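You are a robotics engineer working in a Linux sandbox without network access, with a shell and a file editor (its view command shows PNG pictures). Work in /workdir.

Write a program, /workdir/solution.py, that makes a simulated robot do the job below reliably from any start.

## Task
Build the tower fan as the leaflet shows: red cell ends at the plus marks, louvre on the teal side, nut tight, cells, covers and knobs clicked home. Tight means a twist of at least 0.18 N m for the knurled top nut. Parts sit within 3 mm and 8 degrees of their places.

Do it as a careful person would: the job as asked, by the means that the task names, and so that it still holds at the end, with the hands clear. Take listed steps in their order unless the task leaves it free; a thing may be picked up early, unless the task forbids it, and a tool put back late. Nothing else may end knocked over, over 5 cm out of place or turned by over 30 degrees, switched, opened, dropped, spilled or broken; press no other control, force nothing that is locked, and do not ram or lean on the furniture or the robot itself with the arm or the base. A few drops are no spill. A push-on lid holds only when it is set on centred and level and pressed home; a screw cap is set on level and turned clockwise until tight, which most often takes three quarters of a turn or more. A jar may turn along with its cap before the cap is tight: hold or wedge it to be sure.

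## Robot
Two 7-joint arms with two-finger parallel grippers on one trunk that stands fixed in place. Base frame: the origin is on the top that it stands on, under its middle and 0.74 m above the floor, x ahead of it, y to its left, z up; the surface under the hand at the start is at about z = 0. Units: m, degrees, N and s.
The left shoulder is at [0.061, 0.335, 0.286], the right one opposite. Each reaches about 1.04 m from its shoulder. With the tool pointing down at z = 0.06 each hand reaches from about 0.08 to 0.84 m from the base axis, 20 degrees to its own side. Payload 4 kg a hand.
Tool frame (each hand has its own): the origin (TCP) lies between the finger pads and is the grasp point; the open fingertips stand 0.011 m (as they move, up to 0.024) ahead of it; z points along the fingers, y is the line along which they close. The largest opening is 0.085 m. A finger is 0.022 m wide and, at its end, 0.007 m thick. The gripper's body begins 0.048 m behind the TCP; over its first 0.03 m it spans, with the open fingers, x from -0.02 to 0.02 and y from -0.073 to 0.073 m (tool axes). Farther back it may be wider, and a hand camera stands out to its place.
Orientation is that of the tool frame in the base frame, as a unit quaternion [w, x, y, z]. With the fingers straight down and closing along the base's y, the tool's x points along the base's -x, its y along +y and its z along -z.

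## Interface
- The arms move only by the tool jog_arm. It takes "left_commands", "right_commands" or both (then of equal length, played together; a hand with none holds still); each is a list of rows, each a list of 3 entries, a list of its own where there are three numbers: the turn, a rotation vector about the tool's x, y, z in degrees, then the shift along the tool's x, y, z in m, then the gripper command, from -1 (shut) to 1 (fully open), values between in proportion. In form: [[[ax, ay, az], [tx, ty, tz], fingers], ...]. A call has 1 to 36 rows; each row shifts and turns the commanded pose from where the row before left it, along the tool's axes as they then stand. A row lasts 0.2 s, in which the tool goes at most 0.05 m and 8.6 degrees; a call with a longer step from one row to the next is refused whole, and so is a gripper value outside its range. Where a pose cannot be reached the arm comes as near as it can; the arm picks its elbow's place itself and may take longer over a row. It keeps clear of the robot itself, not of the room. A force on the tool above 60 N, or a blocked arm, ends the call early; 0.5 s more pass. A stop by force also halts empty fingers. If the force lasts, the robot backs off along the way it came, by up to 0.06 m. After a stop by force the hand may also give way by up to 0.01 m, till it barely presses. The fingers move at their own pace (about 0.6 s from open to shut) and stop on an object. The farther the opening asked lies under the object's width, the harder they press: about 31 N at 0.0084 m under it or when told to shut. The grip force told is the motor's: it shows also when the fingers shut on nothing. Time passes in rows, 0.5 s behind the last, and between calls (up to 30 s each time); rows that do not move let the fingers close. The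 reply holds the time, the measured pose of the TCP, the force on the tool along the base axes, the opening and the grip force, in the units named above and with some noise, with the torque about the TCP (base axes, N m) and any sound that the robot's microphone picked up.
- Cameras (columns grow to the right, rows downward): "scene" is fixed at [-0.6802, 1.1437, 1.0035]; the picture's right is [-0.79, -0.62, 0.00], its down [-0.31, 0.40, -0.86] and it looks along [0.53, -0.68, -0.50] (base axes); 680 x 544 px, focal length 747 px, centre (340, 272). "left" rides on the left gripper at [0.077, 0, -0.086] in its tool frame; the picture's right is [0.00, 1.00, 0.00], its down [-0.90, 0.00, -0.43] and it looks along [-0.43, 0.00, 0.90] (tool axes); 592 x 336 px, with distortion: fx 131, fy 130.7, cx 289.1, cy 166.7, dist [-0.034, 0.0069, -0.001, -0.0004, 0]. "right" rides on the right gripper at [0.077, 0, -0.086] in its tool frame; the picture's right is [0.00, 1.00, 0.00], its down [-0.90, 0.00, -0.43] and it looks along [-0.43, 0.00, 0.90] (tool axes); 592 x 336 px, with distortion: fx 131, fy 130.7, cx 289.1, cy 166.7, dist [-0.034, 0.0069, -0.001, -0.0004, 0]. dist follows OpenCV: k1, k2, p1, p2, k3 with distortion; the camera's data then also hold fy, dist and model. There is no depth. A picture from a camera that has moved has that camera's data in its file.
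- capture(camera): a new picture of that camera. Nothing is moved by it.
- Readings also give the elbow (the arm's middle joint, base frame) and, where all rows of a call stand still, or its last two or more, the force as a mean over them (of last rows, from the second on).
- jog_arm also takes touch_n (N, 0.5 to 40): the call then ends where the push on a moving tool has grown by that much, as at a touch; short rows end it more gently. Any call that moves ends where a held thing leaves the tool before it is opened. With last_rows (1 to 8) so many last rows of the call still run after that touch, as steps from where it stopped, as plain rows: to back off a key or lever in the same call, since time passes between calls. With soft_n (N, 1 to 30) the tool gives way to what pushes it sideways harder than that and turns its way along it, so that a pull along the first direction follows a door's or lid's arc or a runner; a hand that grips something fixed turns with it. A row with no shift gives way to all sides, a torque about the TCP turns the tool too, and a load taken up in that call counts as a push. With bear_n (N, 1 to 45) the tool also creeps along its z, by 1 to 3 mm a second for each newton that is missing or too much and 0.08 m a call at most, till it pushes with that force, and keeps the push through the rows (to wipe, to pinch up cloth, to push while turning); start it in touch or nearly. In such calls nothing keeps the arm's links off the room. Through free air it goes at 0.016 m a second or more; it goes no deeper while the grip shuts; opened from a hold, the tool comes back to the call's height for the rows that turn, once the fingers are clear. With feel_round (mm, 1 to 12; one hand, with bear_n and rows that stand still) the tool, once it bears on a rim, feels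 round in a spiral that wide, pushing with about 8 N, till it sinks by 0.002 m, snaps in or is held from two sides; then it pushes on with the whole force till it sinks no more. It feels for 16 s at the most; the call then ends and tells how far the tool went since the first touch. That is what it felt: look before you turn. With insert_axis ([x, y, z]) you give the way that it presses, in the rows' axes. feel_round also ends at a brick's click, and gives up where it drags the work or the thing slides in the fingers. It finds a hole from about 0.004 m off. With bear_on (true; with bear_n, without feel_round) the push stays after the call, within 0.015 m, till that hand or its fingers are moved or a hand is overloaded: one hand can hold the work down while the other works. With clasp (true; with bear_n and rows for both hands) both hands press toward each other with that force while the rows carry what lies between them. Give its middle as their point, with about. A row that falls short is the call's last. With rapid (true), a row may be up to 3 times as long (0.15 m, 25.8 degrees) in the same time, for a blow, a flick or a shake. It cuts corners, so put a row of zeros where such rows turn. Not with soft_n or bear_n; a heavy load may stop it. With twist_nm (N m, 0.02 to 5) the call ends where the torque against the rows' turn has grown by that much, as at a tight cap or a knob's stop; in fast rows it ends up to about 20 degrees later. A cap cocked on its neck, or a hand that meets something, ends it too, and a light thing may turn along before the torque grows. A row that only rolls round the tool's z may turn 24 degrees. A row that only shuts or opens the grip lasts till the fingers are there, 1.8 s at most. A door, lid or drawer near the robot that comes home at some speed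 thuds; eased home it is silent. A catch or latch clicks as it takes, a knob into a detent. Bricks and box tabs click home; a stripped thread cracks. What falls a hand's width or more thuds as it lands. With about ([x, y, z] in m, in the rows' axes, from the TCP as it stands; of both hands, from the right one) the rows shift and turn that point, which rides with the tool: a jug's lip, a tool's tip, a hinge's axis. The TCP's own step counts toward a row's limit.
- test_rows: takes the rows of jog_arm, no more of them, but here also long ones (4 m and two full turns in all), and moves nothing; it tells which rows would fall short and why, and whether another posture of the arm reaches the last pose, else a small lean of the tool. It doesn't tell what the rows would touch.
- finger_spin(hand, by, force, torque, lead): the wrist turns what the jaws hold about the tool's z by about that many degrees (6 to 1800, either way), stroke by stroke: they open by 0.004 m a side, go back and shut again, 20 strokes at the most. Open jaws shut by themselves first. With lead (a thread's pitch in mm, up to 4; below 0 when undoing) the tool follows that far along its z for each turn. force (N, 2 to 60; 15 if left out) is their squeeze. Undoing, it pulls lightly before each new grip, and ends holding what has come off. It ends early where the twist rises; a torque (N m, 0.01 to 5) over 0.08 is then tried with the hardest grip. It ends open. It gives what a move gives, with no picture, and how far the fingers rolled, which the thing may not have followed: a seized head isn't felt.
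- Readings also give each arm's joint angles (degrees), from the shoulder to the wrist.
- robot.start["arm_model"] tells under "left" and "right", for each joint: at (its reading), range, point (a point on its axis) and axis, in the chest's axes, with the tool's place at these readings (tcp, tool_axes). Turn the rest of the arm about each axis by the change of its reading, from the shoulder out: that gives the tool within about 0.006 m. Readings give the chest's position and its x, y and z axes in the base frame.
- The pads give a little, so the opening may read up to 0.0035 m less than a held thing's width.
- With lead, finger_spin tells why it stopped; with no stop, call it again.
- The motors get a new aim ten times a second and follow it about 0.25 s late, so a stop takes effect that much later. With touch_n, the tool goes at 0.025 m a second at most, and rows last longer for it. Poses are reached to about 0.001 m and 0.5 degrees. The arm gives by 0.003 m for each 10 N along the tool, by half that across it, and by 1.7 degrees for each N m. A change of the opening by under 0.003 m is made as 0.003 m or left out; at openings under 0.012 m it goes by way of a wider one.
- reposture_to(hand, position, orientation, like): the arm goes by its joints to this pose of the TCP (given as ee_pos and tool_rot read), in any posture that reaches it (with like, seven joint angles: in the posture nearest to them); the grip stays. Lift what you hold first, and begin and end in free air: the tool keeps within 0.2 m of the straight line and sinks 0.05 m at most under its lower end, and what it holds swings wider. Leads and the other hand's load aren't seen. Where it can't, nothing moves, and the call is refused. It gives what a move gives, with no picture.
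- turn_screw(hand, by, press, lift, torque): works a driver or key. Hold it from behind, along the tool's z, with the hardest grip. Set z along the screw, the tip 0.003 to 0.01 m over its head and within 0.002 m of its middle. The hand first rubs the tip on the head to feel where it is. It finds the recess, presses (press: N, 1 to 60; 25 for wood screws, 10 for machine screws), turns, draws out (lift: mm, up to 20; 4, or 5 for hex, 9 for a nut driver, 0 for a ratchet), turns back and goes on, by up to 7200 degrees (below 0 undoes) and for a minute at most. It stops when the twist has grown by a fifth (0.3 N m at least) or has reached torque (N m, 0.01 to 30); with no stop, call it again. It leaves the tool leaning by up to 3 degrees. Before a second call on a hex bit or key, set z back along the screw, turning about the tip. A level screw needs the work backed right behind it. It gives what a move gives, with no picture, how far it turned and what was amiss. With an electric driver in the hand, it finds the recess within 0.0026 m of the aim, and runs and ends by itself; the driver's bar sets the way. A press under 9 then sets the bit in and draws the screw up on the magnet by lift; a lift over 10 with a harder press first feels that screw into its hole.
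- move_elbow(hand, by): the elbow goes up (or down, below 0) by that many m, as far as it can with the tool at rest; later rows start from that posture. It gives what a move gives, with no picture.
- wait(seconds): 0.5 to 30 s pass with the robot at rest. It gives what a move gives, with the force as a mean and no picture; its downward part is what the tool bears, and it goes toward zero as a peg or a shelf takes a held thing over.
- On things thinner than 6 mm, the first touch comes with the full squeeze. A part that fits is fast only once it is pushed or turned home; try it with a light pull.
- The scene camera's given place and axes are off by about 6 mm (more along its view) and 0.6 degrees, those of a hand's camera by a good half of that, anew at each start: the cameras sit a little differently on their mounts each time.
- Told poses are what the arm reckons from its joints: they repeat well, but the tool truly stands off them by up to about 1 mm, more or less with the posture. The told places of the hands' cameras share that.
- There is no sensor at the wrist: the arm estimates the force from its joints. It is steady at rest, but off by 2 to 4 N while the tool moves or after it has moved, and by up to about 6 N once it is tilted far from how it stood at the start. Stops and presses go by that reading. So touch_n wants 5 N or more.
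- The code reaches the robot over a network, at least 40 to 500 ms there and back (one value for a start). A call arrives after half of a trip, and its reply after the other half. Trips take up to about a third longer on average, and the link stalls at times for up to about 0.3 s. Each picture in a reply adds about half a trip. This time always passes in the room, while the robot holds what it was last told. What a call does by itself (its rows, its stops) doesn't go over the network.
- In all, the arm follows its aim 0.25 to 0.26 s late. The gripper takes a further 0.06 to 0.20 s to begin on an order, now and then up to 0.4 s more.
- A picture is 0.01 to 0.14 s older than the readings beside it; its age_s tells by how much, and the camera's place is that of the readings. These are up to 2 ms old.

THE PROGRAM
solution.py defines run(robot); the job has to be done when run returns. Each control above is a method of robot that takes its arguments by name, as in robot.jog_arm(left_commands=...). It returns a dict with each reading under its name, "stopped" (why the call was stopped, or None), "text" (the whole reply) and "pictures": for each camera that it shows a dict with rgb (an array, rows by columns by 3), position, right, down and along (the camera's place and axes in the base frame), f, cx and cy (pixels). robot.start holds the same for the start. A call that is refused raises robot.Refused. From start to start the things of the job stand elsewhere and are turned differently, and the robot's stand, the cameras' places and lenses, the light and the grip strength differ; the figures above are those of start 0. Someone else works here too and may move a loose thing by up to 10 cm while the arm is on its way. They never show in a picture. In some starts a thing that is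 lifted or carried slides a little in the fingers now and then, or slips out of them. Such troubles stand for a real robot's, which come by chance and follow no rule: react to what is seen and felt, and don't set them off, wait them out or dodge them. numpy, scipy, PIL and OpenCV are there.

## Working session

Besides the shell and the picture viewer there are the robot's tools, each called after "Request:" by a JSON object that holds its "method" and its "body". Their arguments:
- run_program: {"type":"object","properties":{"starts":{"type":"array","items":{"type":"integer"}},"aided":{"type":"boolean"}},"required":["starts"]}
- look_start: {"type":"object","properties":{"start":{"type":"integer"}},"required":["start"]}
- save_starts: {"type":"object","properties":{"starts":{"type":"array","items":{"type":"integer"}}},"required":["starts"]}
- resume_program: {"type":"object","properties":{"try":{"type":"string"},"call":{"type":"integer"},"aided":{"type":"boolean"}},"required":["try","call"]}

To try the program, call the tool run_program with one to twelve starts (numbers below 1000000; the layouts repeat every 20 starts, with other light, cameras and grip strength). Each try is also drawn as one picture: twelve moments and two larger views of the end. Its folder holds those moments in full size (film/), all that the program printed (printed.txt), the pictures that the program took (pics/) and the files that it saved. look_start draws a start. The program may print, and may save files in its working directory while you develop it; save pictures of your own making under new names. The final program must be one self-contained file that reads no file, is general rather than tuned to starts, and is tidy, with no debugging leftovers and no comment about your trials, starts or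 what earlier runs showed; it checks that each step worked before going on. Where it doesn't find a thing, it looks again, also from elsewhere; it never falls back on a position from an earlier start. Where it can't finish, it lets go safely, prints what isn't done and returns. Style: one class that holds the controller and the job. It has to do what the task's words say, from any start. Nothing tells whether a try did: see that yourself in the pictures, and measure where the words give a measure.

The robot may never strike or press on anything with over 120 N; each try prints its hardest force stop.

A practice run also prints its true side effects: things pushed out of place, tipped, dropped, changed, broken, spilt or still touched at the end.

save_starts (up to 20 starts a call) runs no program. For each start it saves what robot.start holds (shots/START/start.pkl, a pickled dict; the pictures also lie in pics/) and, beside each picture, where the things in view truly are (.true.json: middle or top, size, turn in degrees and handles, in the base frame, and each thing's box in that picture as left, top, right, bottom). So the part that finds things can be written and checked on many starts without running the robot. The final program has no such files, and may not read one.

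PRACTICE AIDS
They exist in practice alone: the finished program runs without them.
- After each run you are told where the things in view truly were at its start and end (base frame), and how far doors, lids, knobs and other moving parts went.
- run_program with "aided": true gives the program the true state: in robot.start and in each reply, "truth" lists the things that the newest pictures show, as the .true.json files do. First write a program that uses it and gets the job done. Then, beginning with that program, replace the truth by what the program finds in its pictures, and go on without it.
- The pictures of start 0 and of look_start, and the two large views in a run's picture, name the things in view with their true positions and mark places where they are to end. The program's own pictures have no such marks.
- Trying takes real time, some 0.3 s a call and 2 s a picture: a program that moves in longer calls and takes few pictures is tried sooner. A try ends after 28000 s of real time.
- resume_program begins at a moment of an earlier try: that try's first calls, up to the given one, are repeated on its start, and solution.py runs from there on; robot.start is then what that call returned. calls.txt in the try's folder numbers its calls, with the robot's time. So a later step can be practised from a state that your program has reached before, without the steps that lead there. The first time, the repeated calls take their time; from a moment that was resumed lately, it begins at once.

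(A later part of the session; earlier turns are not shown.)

```bash
cd /workdir && cat src/e_edges.py src/f_finding.py
```

```text
# ---------------------------------------------------------------- fitting shapes to pictures

View = namedtuple("View", "hand image told pose lens solids beads clear tint")
Edges = namedtuple("Edges", "points pull rim offsets strength peaks")
Fit = namedtuple("Fit", "pose support count")
CAMERA = frame((0.077, 0, -0.086), np.array([[0, -0.9027, -0.4302], [1, 0, 0], [0, -0.4302, 0.9027]]))
DRAWS = np.random.default_rng(1).normal(size=(1500, 6)).clip(-2.2, 2.2) * np.linspace(0, 1, 1500)[:, None] ** 0.2


def project(view, points):
    """Where points show in a picture; those behind the camera land outside it."""
    local = (points - view.pose[:3, 3]) @ view.pose[:3, :3]
    x, y = ((local[..., k] / local[..., 2].clip(1e-3)).clip(-3, 3) for k in (0, 1))
    fx, fy, cx, cy, k1, k2, p1, p2, k3 = view.lens
    r = x * x + y * y
    scale = 1 + r * (k1 + r * (k2 + r * k3))
    pixels = np.stack([fx * (x * scale + 2 * p1 * x * y + p2 * (r + 2 * x * x)) + cx,
                       fy * (y * scale + p1 * (r + 2 * y * y) + 2 * p2 * x * y) + cy], -1)
    return np.where(local[..., 2:] > 0.01, pixels, -99.0)


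def back_project(view, pixels, height=0.0):
    """The points at a height that pixels show; far away for those that look upward."""
    fx, fy, cx, cy, *distortion = view.lens
    flat = cv2.undistortPoints(pixels.reshape(-1, 1, 2).astype(float),
                               np.array([[fx, 0, cx], [0, fy, cy], [0, 0, 1]]), np.array(distortion))[:, 0]
    rays = np.column_stack([flat, np.ones(len(flat))]) @ view.pose[:3, :3].T
    return view.pose[:3, 3] + rays * (height - view.pose[2, 3]) / rays[:, 2:].clip(None, -1e-3)


def in_picture(view, pixels, border=3):
    return ((pixels > border) & (pixels < np.array(view.image.shape[1::-1]) - 1 - border)).all(-1)


def sample(image, pixels):
    flat = pixels.reshape(-1, 2).astype(np.float32)
    grid = np.resize(flat, (len(flat) // 1000 + 1, 1000, 2))
    values = cv2.remap(image, grid, None, cv2.INTER_LINEAR, borderMode=cv2.BORDER_REPLICATE)
    return values.reshape(-1, *image.shape[2:])[:len(flat)].reshape(pixels.shape[:-1] + image.shape[2:])


def hidden(points, eye, solids, beads=None):
    """Which points the solids and spheres hide from an eye."""
    result = np.zeros(len(points), bool)
    if not len(points):
        return result
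    rays = eye - points
    middle = points.mean(0)
    spread, sight = np.linalg.norm(points - middle, axis=1).max(), eye - middle
    for solid in solids:
        offset = solid.pose[:3, 3] - middle
        beside = offset - sight * np.clip(offset @ sight / (sight @ sight), 0, 1)
        if np.linalg.norm(beside) > spread + np.linalg.norm(solid.half):
            continue
        start, way = (points - solid.pose[:3, 3]) @ solid.pose[:3, :3], rays @ solid.pose[:3, :3] + 1e-12
        half = solid.half - 0.4 * MM
        if solid.radius < solid.half[0] - 1e-9:
            half = half - np.array([0.3, 0.3, 0]) * solid.radius
        ends = np.sort([(-half - start) / way, (half - start) / way], axis=0)
        enter, leave = ends[0].max(1).clip(0), ends[1].min(1).clip(None, 1)
        crossed = enter < leave
        if solid.radius >= solid.half[0] - 1e-9:
            nearest = (-(start * way)[:, :2].sum(1) / (way * way)[:, :2].sum(1)).clip(enter, leave)
            crossed &= np.linalg.norm((start + nearest[:, None] * way)[:, :2], axis=1) < half[0]
        result |= crossed
    if beads is not None:
        toward = unit(-rays)
        along = (toward @ (beads[:, :3] - eye).T).clip(0, np.linalg.norm(rays, axis=1)[:, None])
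        squared = ((beads[:, :3] - eye) ** 2).sum(1) - 2 * along * (toward @ (beads[:, :3] - eye).T) + along ** 2
        result |= (squared < beads[:, 3] ** 2).any(1)
    return result


def perimeter(solid, spacing):
    """Points round a solid's cross-section, and their outward normals."""
    corners = (solid.half[:2] - solid.radius) * np.array([[1, 1], [-1, 1], [-1, -1], [1, -1]])
    points, normals = [], []
    for k, corner in enumerate(corners):
        count = max(3, int(np.ceil(1.57 * solid.radius / spacing))) if solid.radius else 0
        angles = (k + (np.arange(count) + 0.5) / max(count, 1)) * np.pi / 2
        arc = np.column_stack([np.cos(angles), np.sin(angles)])
        side = corners[(k + 1) % 4] - corner
        count = int(np.ceil(np.linalg.norm(side) / spacing - 1e-6))
        normal = np.array([-np.sin(k * np.pi / 2), np.cos(k * np.pi / 2)])
        points += [corner + solid.radius * arc,
                   corner + solid.radius * normal + np.outer((np.arange(count) + 0.5) / max(count, 1), side)]
        normals += [arc, np.tile(normal, (count, 1))]
    return np.vstack(points), np.vstack(normals)


def outline(solid, eye, spacing):
    """Points on the edges of a solid that face an eye, their tangents, and which of them are on its silhouette."""
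    eye = apply(inverse(solid.pose), eye)
    ring, normals = perimeter(solid, spacing)
    facing = ((eye[:2] - ring) * normals).sum(1) > 0
    rows = []
    for sign in (1, -1):
        lid = sign * eye[2] > solid.half[2]
        height = np.full(len(ring), sign * solid.half[2])
        rows.append(np.column_stack([ring, height, -normals[:, 1], normals[:, 0], 0 * height, facing != lid])
                    [facing | lid])
    count = int(np.ceil(2 * solid.half[2] / spacing))
    heights = ((np.arange(count) + 0.5) / count * 2 - 1) * solid.half[2]
    turning = facing != np.roll(facing, -1)
    sharp = facing & ((normals * np.roll(normals, -1, 0)).sum(1) < 0.5)
    for k in np.flatnonzero(turning | sharp):
        between = normals[k] + normals[(k + 1) % len(ring)]
        centre = np.sign(between) * (solid.half[:2] - solid.radius)
        away = eye[:2] - centre
        share = min(solid.radius / np.linalg.norm(away), 1)
        across = np.array([-away[1], away[0]]) * np.sqrt(1 - share ** 2)
        x, y = centre + solid.radius * unit(share * away + across * np.sign(across @ between))
        rows.append(np.array([(x, y, z, 0, 0, 1, turning[k]) for z in heights]))
    rows = np.vstack(rows)
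    return apply(solid.pose, rows[:, :3]), rows[:, 3:6] @ solid.pose[:3, :3].T, rows[:, 6] > 0


def visible_outline(view, solids, others, spacing=2.0):
    """The edge points of solids that a view can show, about `spacing` pixels apart."""
    eye = view.pose[:3, 3]
    spacing *= np.linalg.norm(solids[0].pose[:3, 3] - eye) / view.lens[0]
    points, tangents, rim = map(np.concatenate, zip(*(outline(solid, eye, spacing) for solid in solids)))
    keep = in_picture(view, project(view, points))
    keep[keep] = ~hidden(points[keep], eye, solids + others + view.solids, view.beads)
    return points[keep], tangents[keep], rim[keep]


def measure(view, solids, others, reach):
    """The picture's contrast across each visible edge point of the solids, up to `reach` pixels from it."""
    points, tangents, rim = visible_outline(view, solids, others)
    pixels = project(view, points)
    slopes = np.stack([project(view, points + 1e-4 * axis) - pixels for axis in np.eye(3)], -1) / 1e-4
    along = unit((slopes @ tangents[..., None])[..., 0])
    across = along[:, ::-1] * (1, -1)
    offsets = np.arange(-np.ceil(reach) - 1, np.ceil(reach) + 1.1, 0.5)
    lines = pixels[:, None] + offsets[:, None] * across[:, None]
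    profile = sum(sample(view.image, lines + shift * along[:, None]) for shift in (-0.8, 0, 0.8)) / 3
    slope = gaussian_filter1d(profile, 1.0, axis=1, order=1, mode="nearest") * 2
    grey = slope.mean(2, keepdims=True)
    slope = np.sqrt(grey[..., 0] ** 2 + 2 * ((slope - grey) ** 2).mean(2))
    before, after = np.roll(slope, 1, 1), np.roll(slope, -1, 1)
    is_peak = (slope > before) & (slope >= after) & (np.abs(offsets) < offsets[-1] - 0.7)
    peaks = np.where(is_peak, offsets + 0.25 * (after - before) / (2 * slope - before - after + 1e-6), 99.0)
    return Edges(points, (across[:, None] @ slopes)[:, 0], rim, offsets, slope ** 2 / (slope ** 2 + 7.0 ** 2), peaks)


def leverage(edges, pivot):
    """By how many pixels each edge point moves across its edge for a twist in the pivot's axes."""
    turn = np.cross(edges.points - pivot[:3, 3], edges.pull)
    return np.hstack([edges.pull @ pivot[:3, :3], turn @ pivot[:3, :3]])


def nearest_peaks(edges, expected, window):
    """For each edge point the likeliest contrast peak near its expected offset, and how much that counts."""
    weights = edges.strength * np.exp(-0.5 * ((edges.peaks - expected[:, None]) / window) ** 2)
    best = (np.arange(len(weights)), weights.argmax(1))
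    return edges.peaks[best], weights[best] * np.where(edges.rim, 1.0, 0.5)


def merits(edges, offsets):
    """How well each set of offsets (sets x points) lies on contrast peaks."""
    closeness = np.exp(-0.5 * ((edges.peaks[:, None] - edges.offsets[:, None]) / 0.8) ** 2)
    table = (edges.strength[:, None] * closeness).max(2) * np.where(edges.rim, 1.0, 0.5)[:, None]
    index = np.rint(2 * (offsets - edges.offsets[0])).astype(int).clip(0, len(edges.offsets) - 1)
    return table[np.arange(len(table)), index].sum(1)


def settle(edge_sets, levers, start, sigma, prior):
    """The parameters, from `start` on, that bring the edge points onto peaks; `prior` and `sigma` hold them."""
    values = start
    for window in (1.3, 1.0, 0.7, 0.6):
        normal, right = np.eye(len(sigma)), prior / sigma
        for edges, lever in zip(edge_sets, levers):
            peaks, weights = nearest_peaks(edges, lever @ values, window)
            weighted = (lever * sigma).T * weights / 0.6 ** 2
            normal, right = normal + weighted @ (lever * sigma), right + weighted @ peaks
        values = np.linalg.solve(normal, right) * sigma
    return values


def fit_shape(views, solids, pose, spread, others=(), pivot=None, rounds=2):
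    """Fits solids at about `pose` to the pictures' edges.

    `spread` is how far it may be off along and about the pivot's axes (mm and degrees).
    """
    sigma = np.r_[np.multiply(spread[:3], MM), np.radians(spread[3:])] + 1e-7
    pivot = frame(pose[:3, 3]) if pivot is None else pivot
    in_pivot, total = inverse(pivot) @ pose, np.zeros(6)
    size = max(np.linalg.norm(apply(in_pivot, s.pose[:3, 3])) + np.linalg.norm(s.half) for s in solids)
    slack = 2 * max(sigma[:3].max(), size * sigma[3:].max())
    for attempt in range(rounds):
        reaches = [2 if attempt else min(2 + slack * v.lens[0] / gap(v.pose, pose)[0], 14) for v in views]
        edge_sets = [measure(view, posed(pose, solids), list(others), reach) for view, reach in zip(views, reaches)]
        levers = [leverage(edges, twisted(pivot, total)) for edges in edge_sets]
        twist = np.zeros(6)
        if not attempt:
            merit = sum(merits(edges, (DRAWS * sigma) @ lever.T) for edges, lever in zip(edge_sets, levers))
            twist = DRAWS[np.argmax(merit - 0.4 * ((DRAWS * (sigma > 1e-6)) ** 2).sum(1))] * sigma
        twist = settle(edge_sets, levers, twist, sigma, -total)
        total = total + twist
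        pose = twisted(pivot, total) @ in_pivot
    found = np.concatenate([nearest_peaks(e, lever @ twist, 0.7)[1][e.rim] for e, lever in zip(edge_sets, levers)])
    return Fit(pose, float(found.sum() / (len(found) + 3)), len(found))


def fit_mount(views, solids, pose, others=()):
    """A hand camera's offset on its mount and the pose of an upright thing, from several views of that thing."""
    sigma = np.r_[3 * MM, 3 * MM, 6 * MM, np.radians([0.35] * 3), np.full(2, 10 * MM), np.radians(3)]
    total = np.zeros(9)
    for attempt in range(5):
        views = [view._replace(pose=twisted(view.told, total[:6])) for view in views]
        edge_sets = [measure(view, posed(pose, solids), list(others), 2 if attempt else 9) for view in views]
        levers = [np.hstack([-leverage(edges, view.pose), leverage(edges, frame(pose[:3, 3]))[:, [0, 1, 5]]])
                  for edges, view in zip(edge_sets, views)]
        change = np.zeros(9)
        if not attempt:
            draws = np.random.default_rng(2).normal(size=(6000, 9)) * sigma * np.r_[[0.7] * 6, [0.3] * 3]
            change = draws[np.argmax(sum(merits(e, draws @ lever.T) for e, lever in zip(edge_sets, levers)))]
        change = settle(edge_sets, levers, change, sigma, -total)
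        total += change
        pose = shifted(frame(pose[:3, 3], spin(EZ, np.degrees(change[8])) @ pose[:3, :3]), np.r_[change[6:8], 0])
    support = [nearest_peaks(e, lever @ change, 0.7)[1][e.rim].sum() / (e.rim.sum() + 1)
               for e, lever in zip(edge_sets, levers)]
    return total[:6], pose, min(support)


# ---------------------------------------------------------------- finding things by their colours

# Limits of log red/green, log blue/green and log brightness, each against the table beside the spot,
# and how softly they end.
ANY = (-9, 9)
COLOURS = {
    "table": ((-0.03, 0.03), (-0.03, 0.03), (-0.3, 0.12), (0.04, 0.04, 0.2)),
    "white": ((0.0, 0.13), (-0.19, -0.08), (0.1, 9), (0.08, 0.05, 0.4)),
    "cream": ((0.08, 0.25), (-0.36, -0.21), (0.2, 9), (0.08, 0.05, 0.4)),
    "pale": ((-0.04, 0.12), (-0.12, 0.04), (0.28, 9), (0.08, 0.06, 0.26)),
    "dark": ((-0.05, 0.6), (-0.6, 0.05), (-9, -0.3), (0.08, 0.08, 0.27)),
    "black": ((-0.2, 0.3), (-0.3, 0.2), (-9, -1.0), (0.2, 0.2, 0.6)),
    "green": ((-9, -0.4), (-9, -0.35), ANY, (0.25, 0.17, 1)),
    "red": ((0.45, 9), (-0.35, 0.15), ANY, (0.28, 0.15, 1)),
    "teal": ((-9, -0.35), (-0.17, 0.05), ANY, (0.25, 0.1, 1)),
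    "blue": ((-9, -0.15), (0.18, 9), ANY, (0.12, 0.1, 1)),
}
Sighting = namedtuple("Sighting", "pose score")
CELL = 3 * MM
WORKTOP = ((-0.18, 0.6), (-0.84, 0.66))


def make_view(hand, picture, mount, opening, solids):
    """A hand camera's picture, with what the robot leaves clear in it and its tints against the table."""
    axes = np.column_stack([picture[name] for name in ("right", "down", "along")])
    told = frame(picture["position"], Rotation.from_matrix(axes).as_matrix())
    lens = (picture["f"], picture["fy"], picture["cx"], picture["cy"], *picture["dist"])
    beads = hand_beads(opening)
    beads = beads[beads[:, 0] < 0.03]
    beads = np.column_stack([apply(told @ inverse(CAMERA), beads[:, :3]), beads[:, 3] + 1.5 * MM])
    image = cv2.GaussianBlur(picture["rgb"].astype(np.float32), (0, 0), 0.5)
    view = View(hand, image, told, twisted(told, mount), lens, solids, beads, None, None)

    size, logs = image.shape[1::-1], np.log(image + 3)
    tint = np.dstack([logs[..., 0] - logs[..., 1], logs[..., 2] - logs[..., 1], logs.mean(2)])
    coarse = cv2.resize(tint, None, fx=0.25, fy=0.25, interpolation=cv2.INTER_AREA)
    points = back_project(view, 4.0 * np.indices(coarse.shape[:2])[::-1].transpose(1, 2, 0) + 1.5)
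    clear = ~hidden(points, view.pose[:3, 3], solids, beads).reshape(coarse.shape[:2])
    on_table = clear & (np.abs(points[:, :2] - (0.16, -0.07)) < (0.23, 0.46)).all(1).reshape(clear.shape)
    table = np.median(coarse[on_table if on_table.sum() > 50 else clear], axis=0)
    for _ in range(3):
        weight = (clear * np.exp(-0.5 * (((coarse - table) / (0.03, 0.03, 0.2)) ** 2).sum(2)))[..., None]
        spread = cv2.GaussianBlur(np.dstack([weight * (coarse - table), weight]), (0, 0), 4)
        table = table + spread[..., :3] / (spread[..., 3:] + 0.05)
    tint = (tint - cv2.resize(table, size)).astype(np.float32)
    return view._replace(clear=cv2.resize(clear.astype(np.float32), size), tint=tint)


def coloured(tints, colour):
    """How well tints match a colour, from 0 to 1."""
    *limits, softness = COLOURS[colour]
    low, high = np.array(limits).T
    return (1 - np.maximum(low - tints, tints - high) / softness).clip(0, 1).prod(-1)


def colour_share(views, points, colour, others=()):
    """How much of a colour the views show at each point, and how well they see it."""
    total, seen = np.zeros(len(points)), np.zeros(len(points))
    for view in views:
        eye = view.pose[:3, 3]
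        weight = (0.3 / np.linalg.norm(points - eye, axis=1).clip(0.2)) ** 3
        near = np.flatnonzero(weight > 0.1)
        pixels = project(view, points[near])
        weight = weight[near] * in_picture(view, pixels) * sample(view.clear, pixels) * ~hidden(points[near], eye, others)
        total[near] += weight * coloured(sample(view.tint, pixels), colour)
        seen[near] += weight
    return total / (seen + 0.03), seen


def lattice(area, height):
    """Points a CELL apart over an area (its x limits and its y limits), as x by y by 3."""
    x, y = (np.arange(low, high + CELL / 2, CELL) for low, high in area)
    return np.stack(np.broadcast_arrays(x[:, None], y, height), -1)


def stencils(kind, pose):
    """A level slice through each coloured piece of a thing, and the table round it, with a weight for each point."""
    result = []
    for colour, solid in [(kind.colour, kind.solids[0])] + kind.spots:
        solid = posed(pose, [solid])[0]
        extent = np.abs(solid.pose[:3, :3]) @ solid.half
        reach = np.ceil((np.abs(solid.pose[:2, 3] - pose[:2, 3]) + extent[:2]) / CELL + 3) * CELL
        height = solid.pose[2, 3] + extent[2] * (0.95 if abs(solid.pose[2, 2]) > 0.9 or not solid.radius else 0.4)
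        points = lattice(np.column_stack([pose[:2, 3] - reach, pose[:2, 3] + reach]), height)
        apart = distance(solid, points)
        inside, ring = apart < 0, (apart > CELL) & (apart < 3 * CELL)
        result.append((colour, points, inside / max(inside.sum(), 1) - ring / ring.sum()))
    reach = np.ceil(radius_of(kind) / CELL + 9) * CELL
    points = lattice(pose[:2, 3:] + (-reach, reach), 0)
    ring = np.abs(np.linalg.norm((points - pose[:3, 3])[..., :2], axis=2) - reach + 2 * CELL) < 2 * CELL
    return result + [("table", points, ring / ring.sum())]


def radius_of(kind):
    return np.linalg.norm(kind.solids[0].half[:2]) if kind.solids[0].radius < kind.solids[0].half[0] else kind.solids[0].half.max()


def overall(scores):
    """One score from those of a thing's stencils."""
    *pieces, table = np.clip(scores, 0, 1)
    return (np.exp(np.log(np.add(pieces, 0.03)).mean(0)) - 0.03) * np.minimum(table / 0.6, 1)


def likeness(views, kind, pose, others=()):
    """How well the views show a thing's colours inside it and not round it, from 0 to 1."""
    scores = []
    for colour, points, weights in stencils(kind, pose):
        shares, seen = colour_share(views, points[weights != 0], colour, others)
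        seen, inside = seen.clip(0, 0.3), weights[weights != 0] > 0
        scores.append(np.subtract(*(shares[k] @ seen[k] / (seen[k].sum() + 0.02 * k.sum() + 1e-9) for k in (inside, ~inside))))
    return float(max(overall(scores), 0))


def likely_poses(views, kind, rest, area, others, count):
    """The likeliest free places in an area for a thing that rests like `rest`, but for its place and its yaw."""
    first = posed(rest, kind.solids)[0]
    is_round = first.radius >= first.half[0] and abs(first.pose[2, 2]) > 0.9
    yaws = [0] if is_round else np.arange(0, 360 if kind.spots else 180, 5 if first.half.max() > 0.05 else 10)
    padded = np.array(area) + np.array([-1, 1]) * np.ceil(first.half.max() / CELL + 6) * CELL
    maps, scores = {}, []
    for yaw in yaws:
        pieces = []
        for colour, points, weights in stencils(kind, standing(0, 0, 0, yaw) @ rest):
            layer = colour, round(points[0, 0, 2], 3)
            if layer not in maps:
                grid = lattice(padded, layer[1])
                maps[layer] = colour_share(views, grid.reshape(-1, 3), colour)[0].reshape(grid.shape[:2])
            pieces.append(cv2.filter2D(maps[layer], -1, weights))
        scores.append(overall(pieces))
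    best, turn = np.max(scores, 0), np.argmax(scores, 0)
    within = ((grid[..., :2] >= np.array(area)[:, 0]) & (grid[..., :2] <= np.array(area)[:, 1])).all(-1)
    peaks = np.argwhere(within & (best == maximum_filter(best, 7)) & (best > 0.02))
    poses = [standing(*grid[i, j, :2], 0, yaws[turn[i, j]]) @ rest for i, j in peaks[np.argsort(-best[tuple(peaks.T)])]]
    return list(itertools.islice((pose for pose in poses if is_free(kind, pose, others)), count))


def is_free(kind, pose, others):
    """Whether a thing can be at `pose` without lying deep in other things."""
    beads = beads_in(posed(pose, kind.solids[:1]))
    return clearance(others, beads[None, :, :3], beads[:, 3])[0] > -5 * MM


def nearest_views(views, pose, count):
    """The views that see a place from nearest."""
    seen = [colour_share([view], pose[None, :3, 3], "table")[1][0] for view in views]
    return [views[k] for k in np.argsort(seen)[::-1][:count] if seen[k] > 0]


def sighting(views, kind, pose, others):
    """A thing fitted near `pose` on the table, and how sure it is that it is there, from 0 to 1."""
    views = nearest_views(views, pose, 6)
    if not views:
        return Sighting(pose, 0.0)
    fit = fit_shape(views, kind.solids, pose, (3, 3, 0, 0, 0, 3), others + posed(pose, kind.extras))
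    return Sighting(fit.pose, float(np.sqrt(fit.support * likeness(views, kind, fit.pose, others))))


def front_wall(views, others):
    """Solids for the cartons and the leaning leaflet that stand where the free table ends."""
    grid = lattice(((0.3, 0.62), WORKTOP[1]), 0)
    shares, seen = colour_share(views, grid.reshape(-1, 3), "table", others)
    evidence = gaussian_filter1d(((shares - 0.35) * seen.clip(0, 0.2)).reshape(grid.shape[:2]), 3, axis=1).cumsum(0)
    known = evidence.max(0) > 0.8
    y = grid[0, :, 1]
    front = np.interp(y, y[known], grid[evidence.argmax(0), 0, 0][known]) if known.any() else np.full(len(y), 0.38)
    solids = []
    for strip in np.array_split(np.arange(len(y)), 25):
        x, across = np.percentile(front[strip], 25) / MM, (y[strip[0]] / MM - 2, y[strip[-1]] / MM + 2)
        solids += [block((x, 900), across, (0, 185)), block((x + 50, 900), across, (0, 290))]
    return solids
```

```bash
cd /workdir && cat src/k_motion.py src/l_sight.py src/m_plan.py
```

```text
# ---------------------------------------------------------------- the controller and the job

# Places for the left hand to look from (x, y, yaw, pitch); the right hand's are their mirror images.
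LOOKOUTS = [(0.28, 0.10, 0, 10), (0.13, 0.12, 0, -15), (0.29, 0.42, 0, 10), (0.12, 0.57, 60, 0)]
MORE_LOOKOUTS = [(-0.05, 0.55, 130, 0), (-0.03, 0.18, 200, 0), (0.25, 0.25, 0, 0)]
SEARCH_ORDER = ("cover", "plate", "cell", "drum", "motor", "knob", "side", "louvre", "mesh", "nut")
SURE, DOUBTFUL = 0.45, 0.3
# How far a part may be off in the fingers (tool axes, mm and degrees): as it was taken, and after a slide.
HOLD_SPREADS = (0.8, 0.4, 0.8, 0.5, 1.5, 0.5), (3, 0.5, 3, 0.7, 5, 0.7)


class Setback(Exception):
    """A move or a step did not work out; it may be tried anew."""


class Thing:
    """A thing in the room. One that sits in the rack or on the base has that as its host, and a seat there."""

    def __init__(self, kind, pose, host=None, seat=None):
        self.kind, self.pose, self.host, self.seat = kind, pose, host, seat


class FanBuilder:
    def __init__(self, robot):
        self.robot, self.state = robot, robot.start
        chest = np.array(robot.start["chest position"])
        self.arms = {hand: arm_from_model(robot.start["arm_model"][hand], chest) for hand in HANDS}
        self.bias = {hand: np.zeros(3) for hand in HANDS}
        self.aim = {hand: self.tool(hand) for hand in HANDS}
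        self.jaws = {hand: WIDEST for hand in HANDS}
        self.mounts = {hand: np.zeros(6) for hand in HANDS}
        self.rng = np.random.default_rng(0)
        self.things, self.base, self.held = [], None, None
        self.clicked = False
        self.room, self.walls_seen = list(UNSEEN_ROOM), False
        self.rests = {hand: self.rest_posture(hand) for hand in HANDS}

    # ------------------------------------------------------------ readings and simple moves

    def order(self, control, **arguments):
        try:
            self.state = getattr(self.robot, control)(**arguments)
        except self.robot.Refused as refusal:
            raise Setback(f"{control} was refused: {refusal}")
        self.clicked |= any(sound in self.state["text"] for sound in ("snap", "click"))
        return self.state

    def joints(self, hand):
        return np.radians(self.state[hand + "_joint angles"])

    def told(self, hand):
        w, x, y, z = self.state[hand + "_tool_rot"]
        return frame(self.state[hand + "_ee_pos"], Rotation.from_quat([x, y, z, w]).as_matrix())

    def tool(self, hand):
        """The tool's pose as the hand's camera would have it."""
        return shifted(self.told(hand), self.bias[hand])

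    def opening(self, hand):
        return self.state[hand + "_gripper_width"]

    def force(self, hand):
        return np.array(self.state[hand + "_contact_force"])

    def jog(self, hand, *poses, pace=0.035, rest=0, **options):
        """Straight moves through the poses, `pace` m a row, then `rest` still rows. True unless it was stopped."""
        fingers = float(2 * self.jaws[hand] / WIDEST - 1)
        track = [self.aim[hand]]
        for pose in poses:
            start, (length, angle) = track[-1], gap(track[-1], pose)
            count = int(max(length / pace, angle / 8.4)) + 1
            track += [blend(start, pose, (k + 1) / count) for k in range(count)]
        track += track[-1:] * rest
        steps = [inverse(a) @ b for a, b in zip(track, track[1:])]
        rows = [[np.degrees(rotation_vector(s[:3, :3])).tolist(), s[:3, 3].tolist(), fingers] for s in steps]
        for first in range(0, len(rows), 36):
            if self.order("jog_arm", **{hand + "_commands": rows[first:first + 36]}, **options)["stopped"]:
                self.aim[hand] = self.tool(hand)
                return False
        self.aim[hand] = self.tool(hand) if "bear_n" in options or "soft_n" in options else track[-1]
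        return True

    def move(self, hand, *poses, **options):
        """A jog that has to arrive."""
        if not self.jog(hand, *poses, **options):
            raise Setback(f"the {hand} hand was stopped: {self.state['stopped']}")
        length, angle = gap(self.tool(hand), self.aim[hand])
        if length > 4 * MM or angle > 3:
            raise Setback(f"the {hand} hand fell short")

    def set_jaws(self, hand, opening):
        self.jaws[hand] = float(np.clip(opening, 0, WIDEST))
        self.jog(hand, rest=2)

    # ------------------------------------------------------------ travel

    def obstacles(self, hand, *ignored, resting=False):
        """What an arm must keep clear of, with the other arm where it is or at rest."""
        other = HANDS[1 - HANDS.index(hand)]
        solids = self.room + MAST + [column(self.arms[hand])]
        solids += arm_solids(self.arms[other], self.rests[other] if resting else self.joints(other))
        return solids + self.others(*ignored)

    def others(self, *ignored):
        """The solids of all things but those named and the one in hand."""
        return [solid for thing in self.things if thing not in ignored and not (self.held and thing is self.held.part)
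                for solid in bulk(thing)]

    def beads(self, hand):
        beads = hand_beads(self.opening(hand))
        if self.held and self.held.hand == hand:
            beads = np.vstack([beads_in(posed(self.held.in_hand, KINDS[self.held.part.kind].solids)), beads])
        return beads

    def travel(self, hand, joints):
        """Takes the arm to a posture through free air."""
        arm = self.arms[hand]
        if self.stands_at(hand, joints):
            return
        solids, beads = self.obstacles(hand), self.beads(hand)
        route = find_route(arm, self.joints(hand), joints, solids, beads, self.rng)
        if route is None:
            raise Setback(f"the {hand} arm finds no free way")
        for posture, start in zip(route, [self.joints(hand)] + route):
            track = tool_track(arm, start, posture)
            if not (can_trace(arm, self.joints(hand), track, posture, solids) and self.jog(hand, *track, pace=0.049)):
                self.swing(hand, start)
                self.swing(hand, posture)
        self.swing(hand, joints)

    def stands_at(self, hand, joints):
        both = np.array([joints, self.joints(hand)])
        points, _, rotation = forward(self.arms[hand], both)
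        length, angle = gap(*tool_poses(points, rotation))
        return (length < 4 * MM and angle < 2 and np.linalg.norm(points[0, 3] - points[1, 3]) < 0.05
                and np.abs(both[0] - both[1]).max() < 0.6)

    def swing(self, hand, joints):
        """Goes by the joints to a posture."""
        if self.stands_at(hand, joints):
            return
        pose = tool_pose(self.arms[hand], joints)
        x, y, z, w = Rotation.from_matrix(pose[:3, :3]).as_quat()
        self.order("reposture_to", hand=hand, position=pose[:3, 3].tolist(), orientation=[w, x, y, z],
                   like=np.degrees(joints).tolist())
        self.aim[hand] = self.tool(hand)
        if self.state["stopped"]:
            raise Setback(f"the {hand} arm was stopped: {self.state['stopped']}")

    def rest_posture(self, hand):
        side = 1 if hand == "left" else -1
        pose = frame((0.33, 0.5 * side, 0.4), pointing_down(30 * side))
        joints = postures(self.arms[hand], pose[None], (0,))[1]
        return joints[np.argmax(joints[:, 5])]

    def make_way_for(self, hand):
        other = HANDS[1 - HANDS.index(hand)]
        self.travel(other, self.rests[other])

    # ------------------------------------------------------------ looking

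    def look(self, hand):
        """A picture from a hand's camera; its data also tell where the tool stands."""
        picture = self.robot.capture(camera=hand)["pictures"][hand]
        solids = MAST + [solid for side in HANDS
                         for solid in arm_solids(self.arms[side], self.joints(side))[:3 if side == hand else None]]
        if self.held:
            solids = posed(self.tool(self.held.hand) @ self.held.in_hand, KINDS[self.held.part.kind].solids) + solids
        view = make_view(hand, picture, self.mounts[hand], self.opening(hand), solids)
        self.aim[hand] = view.told @ inverse(CAMERA)
        self.bias[hand] = self.aim[hand][:3, 3] - self.told(hand)[:3, 3]
        return view

    def survey(self, afresh=False):
        """Pictures of the whole table from both hands; `afresh`, from more and from other places."""
        views = []
        for hand, side in zip(HANDS, (1, -1)):
            self.make_way_for(hand)
            for x, y, yaw, pitch in LOOKOUTS + (MORE_LOOKOUTS if afresh else []):
                x, y, yaw = np.array([x, side * y, side * yaw]) + afresh * self.rng.normal(0, (0.025, 0.04, 15))
                paths = np.array([[frame((x, y, z), pointing_down(yaw, pitch))] for z in (0.28, 0.34)])
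                way = best_way(self.arms[hand], paths, self.beads(hand), self.obstacles(hand), self.joints(hand), (0, 1))
                if way:
                    self.travel(hand, way.joints)
                    self.jog(hand, rest=1)
                    views.append(self.look(hand))
        return views

    def riders(self, host):
        return [thing for thing in self.things if thing.host is host]

    def shape_of(self, thing):
        riders = self.riders(thing)
        return carrying(thing.kind, [(rider.kind, rider.seat) for rider in riders]) if riders else KINDS[thing.kind]

    def note(self, thing, pose):
        """Takes note of where a thing is, and with it what it carries."""
        thing.pose = pose
        for rider in self.riders(thing):
            rider.pose = pose @ rider.seat

    def search(self, views, shape, rests, area, others):
        """The best sighting in an area of a shape that rests in one of the given ways."""
        fixed = MAST + [column(arm) for arm in self.arms.values()] + (self.room[1:] if self.walls_seen else [])
        found = [sighting(views, shape, pose, others)
                 for rest in rests for pose in likely_poses(views, shape, rest, area, others + fixed, 5)]
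        return max(found, key=lambda seen: seen.score, default=Sighting(None, 0.0))

    def spot(self, thing, views, reach):
        """Looks for a thing where it was, then within `reach` of there. Whether it was found."""
        shape, others = self.shape_of(thing), self.others(thing, *self.riders(thing))
        seen = sighting(views, shape, thing.pose, others)
        if seen.score < SURE:
            rest = shifted(thing.pose, -thing.pose[:3, 3] * (1, 1, 0))
            rest = frame(rotation=spin(EZ, -yaw_of(rest))) @ rest
            area = np.clip(thing.pose[:2, 3:] + (-reach, reach), *np.array(WORKTOP).T[..., None])
            elsewhere = self.search(views, shape, [rest], area, others)
            seen = elsewhere if elsewhere.score > seen.score + 0.05 else seen
        if seen.score > DOUBTFUL:
            self.note(thing, seen.pose)
        return seen.score > DOUBTFUL

    def find_fixtures(self, views):
        """Finds the base, the rack with its panels, and the cartons."""
        for kind, content in (("base", []), ("rack", RACKED)):
            host = next((thing for thing in self.things if thing.kind == kind), None)
            if host:
                found = self.spot(host, views, 1.5)
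            else:
                seen = self.search(views, carrying(kind, content), [np.eye(4)], WORKTOP, self.others())
                found, host = seen.score > DOUBTFUL, Thing(kind, seen.pose)
                if found:
                    self.things += [host] + [Thing(name, host.pose @ seat, host, seat) for name, seat in content]
            if not found:
                raise Setback(f"the {kind} is not to be seen")
            self.base = self.base or host
        if not self.walls_seen:
            self.room = [TABLE] + front_wall(views, self.others())

    def missing(self, kind):
        return sum(step.kind == kind for step in STEPS) - sum(thing.kind == kind for thing in self.things)

    def find_parts(self, views):
        """Checks on the loose parts and looks for those that are missing."""
        for thing in [thing for thing in self.things if thing.kind in SEARCH_ORDER and not thing.host]:
            if not (self.held and thing is self.held.part or self.spot(thing, views, 0.02)):
                self.things.remove(thing)
        for needed in (SURE, DOUBTFUL):
            for kind in SEARCH_ORDER:
                while self.missing(kind):
                    seen = self.search(views, KINDS[kind], [resting(KINDS[kind])], WORKTOP, self.others())
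                    if seen.score < needed:
                        break
                    self.things.append(Thing(kind, seen.pose))
            if not self.walls_seen:
                self.room, self.walls_seen = [TABLE] + front_wall(views, self.others()), True

    def circle_base(self, hand):
        """Pictures of the base from four sides."""
        self.make_way_for(hand)
        offsets = [np.zeros(3)] + [spin(EZ, angle)[:, 0] * radius for radius in (0.04, 0.08) for angle in range(0, 360, 45)]
        paths = [[frame(self.base.pose[:3, 3] + offset + 0.195 * EZ, pointing_down(yaw + 40 * k)) for k in range(7)]
                 for offset in offsets for yaw in range(0, 360, 45)]
        way = best_way(self.arms[hand], np.array(paths), self.beads(hand), self.obstacles(hand), self.joints(hand),
                       np.repeat(20 * np.linalg.norm(offsets, axis=1), 8))
        views = []
        if way:
            self.travel(hand, way.joints)
            for pose in way.poses[::2]:
                self.move(hand, pose, rest=2)
                views.append(self.look(hand))
        return views

    def get_bearings(self):
        """Finds out how the cameras sit on the hands, and where everything is."""
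        views = self.survey()
        self.find_fixtures(views)
        for hand in reversed(HANDS):
            views += self.circle_base(hand)
            own = nearest_views([view for view in views if view.hand == hand], self.base.pose, 7)
            others = self.others(self.base) + posed(self.base.pose, KINDS["base"].extras)
            mount, pose, support = fit_mount(own, KINDS["base"].solids, self.base.pose, others)
            if support < 0.4:
                raise Setback("the base does not show alike in all pictures")
            self.mounts[hand] = mount
            self.note(self.base, pose)
        views = [view._replace(pose=twisted(view.told, self.mounts[view.hand])) for view in views]
        self.find_fixtures(views)
        self.find_parts(views)

    def check_hold(self, view):
        """Sees how the part sits in the fingers; it may have slid."""
        hold, solids = self.held, KINDS[self.held.part.kind].solids
        tool, view = view.told @ inverse(CAMERA), view._replace(solids=view.solids[len(solids):])
        others = posed(tool @ hold.in_hand, KINDS[hold.part.kind].extras)
        near, far = (fit_shape([view], solids, tool @ hold.grasped, spread, others, tool) for spread in HOLD_SPREADS)
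        has_slid = far.support > near.support + 0.1
        hold.in_hand = inverse(tool) @ (far if has_slid else near).pose
        if has_slid:
            hold.grasped = hold.in_hand

    def check_tower(self, view):
        """Sees where the tower stands. Whether that is about where it was."""
        before, others = self.base.pose, self.others(self.base, *self.riders(self.base))
        level = standing(*before[:2, 3], 0, yaw_of(before))
        fit = fit_shape([view], self.shape_of(self.base).solids, level, (2, 2, 0.6, 0, 0, 1.5),
                        others + posed(level, KINDS["base"].extras))
        if fit.support > 0.4:
            self.note(self.base, fit.pose)
        elif not self.spot(self.base, [view], 0.13):
            raise Setback("the base is not where it was")
        length, angle = gap(before, self.base.pose)
        return length < 8 * MM and angle < 8

    # ------------------------------------------------------------ choosing grips and places

    def put_way(self, hand, kind, in_hand, width, goals, solids, near):
        """The best way down to one of the goals for a part that is held as `in_hand` tells."""
        bottom = beads_in(posed(goals[0], KINDS[kind].solids))[:, 2].min()
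        lift = 0.05 if kind == "base" else max(CARRY_HEIGHT - bottom, 0.04)
        paths = [line(raised(goal, lift), goal, spacing=0.03) @ turn @ inverse(in_hand)
                 for goal in goals for turn in KINDS[kind].turns]
        return best_way(self.arms[hand], np.array(paths), hand_beads(loosened(width)), solids, near)

    def take_way(self, hand, part, grip, solids, near):
        """The best way to a grip: from afar to the hovering place, and from there straight down."""
        paths = []
        for turn in KINDS[part.kind].turns:
            at = part.pose @ turn @ grip.pose
            hover = raised(at, HOVER)
            paths.append([shifted(hover, 0.04 * EZ - 0.03 * at[:3, 2]), hover, blend(hover, at, 0.5), at])
        return best_way(self.arms[hand], np.array(paths), hand_beads(gaping(grip.width)), solids, near)

    def plan(self, part, goals, grips):
        """The hand, grip and way that take a part up so that it can be put at one of the goals, or None."""
        best = None
        solids = {hand: self.obstacles(hand, part, resting=True) for hand in HANDS}
        for grip, hand in itertools.product(sorted(grips, key=lambda g: g.cost), HANDS):
            if best and grip.cost >= best.cost:
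                break
            put = self.put_way(hand, part.kind, inverse(grip.pose), grip.width, goals, solids[hand], self.rests[hand])
            take = put and self.take_way(hand, part, grip, solids[hand], put.joints)
            if take and (not best or grip.cost + take.cost + put.cost < best.cost):
                best = Plan(hand, part, grip, take, grip.cost + take.cost + put.cost)
        return best

    def has_room(self, pose):
        """Whether every part can be built in with ease on a base that stands at `pose`."""
        solids = {hand: self.obstacles(hand, self.base, resting=True) for hand in HANDS}
        tower = bulk(Thing("base", pose))
        for step in STEPS:
            goals = [raised(pose @ step.seat, step.release)]
            ways = (self.put_way(hand, step.kind, inverse(grip.pose), grip.width, goals, solids[hand] + tower, self.rests[hand])
                    for grip in grips_for(step) for hand in HANDS)
            if not any(way and way.cost < 3.5 for way in ways):
                return False
            tower += bulk(Thing(step.kind, pose @ step.seat))
        return True

    def free_places(self, thing, margin):
        """Places on the table in front of the robot where a thing can stand, and how much room each has round it."""
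        places = lattice(((0.15, 0.39), (-0.3, 0.3)), 0.012)[::5, ::5].reshape(-1, 3)
        solids = self.others(thing) + self.room[1:] + MAST + [column(arm) for arm in self.arms.values()]
        room = clearance(solids, places[:, None], np.array([radius_of(KINDS[thing.kind])]), 0.1)
        return places[room > margin, :2], room[room > margin]
```

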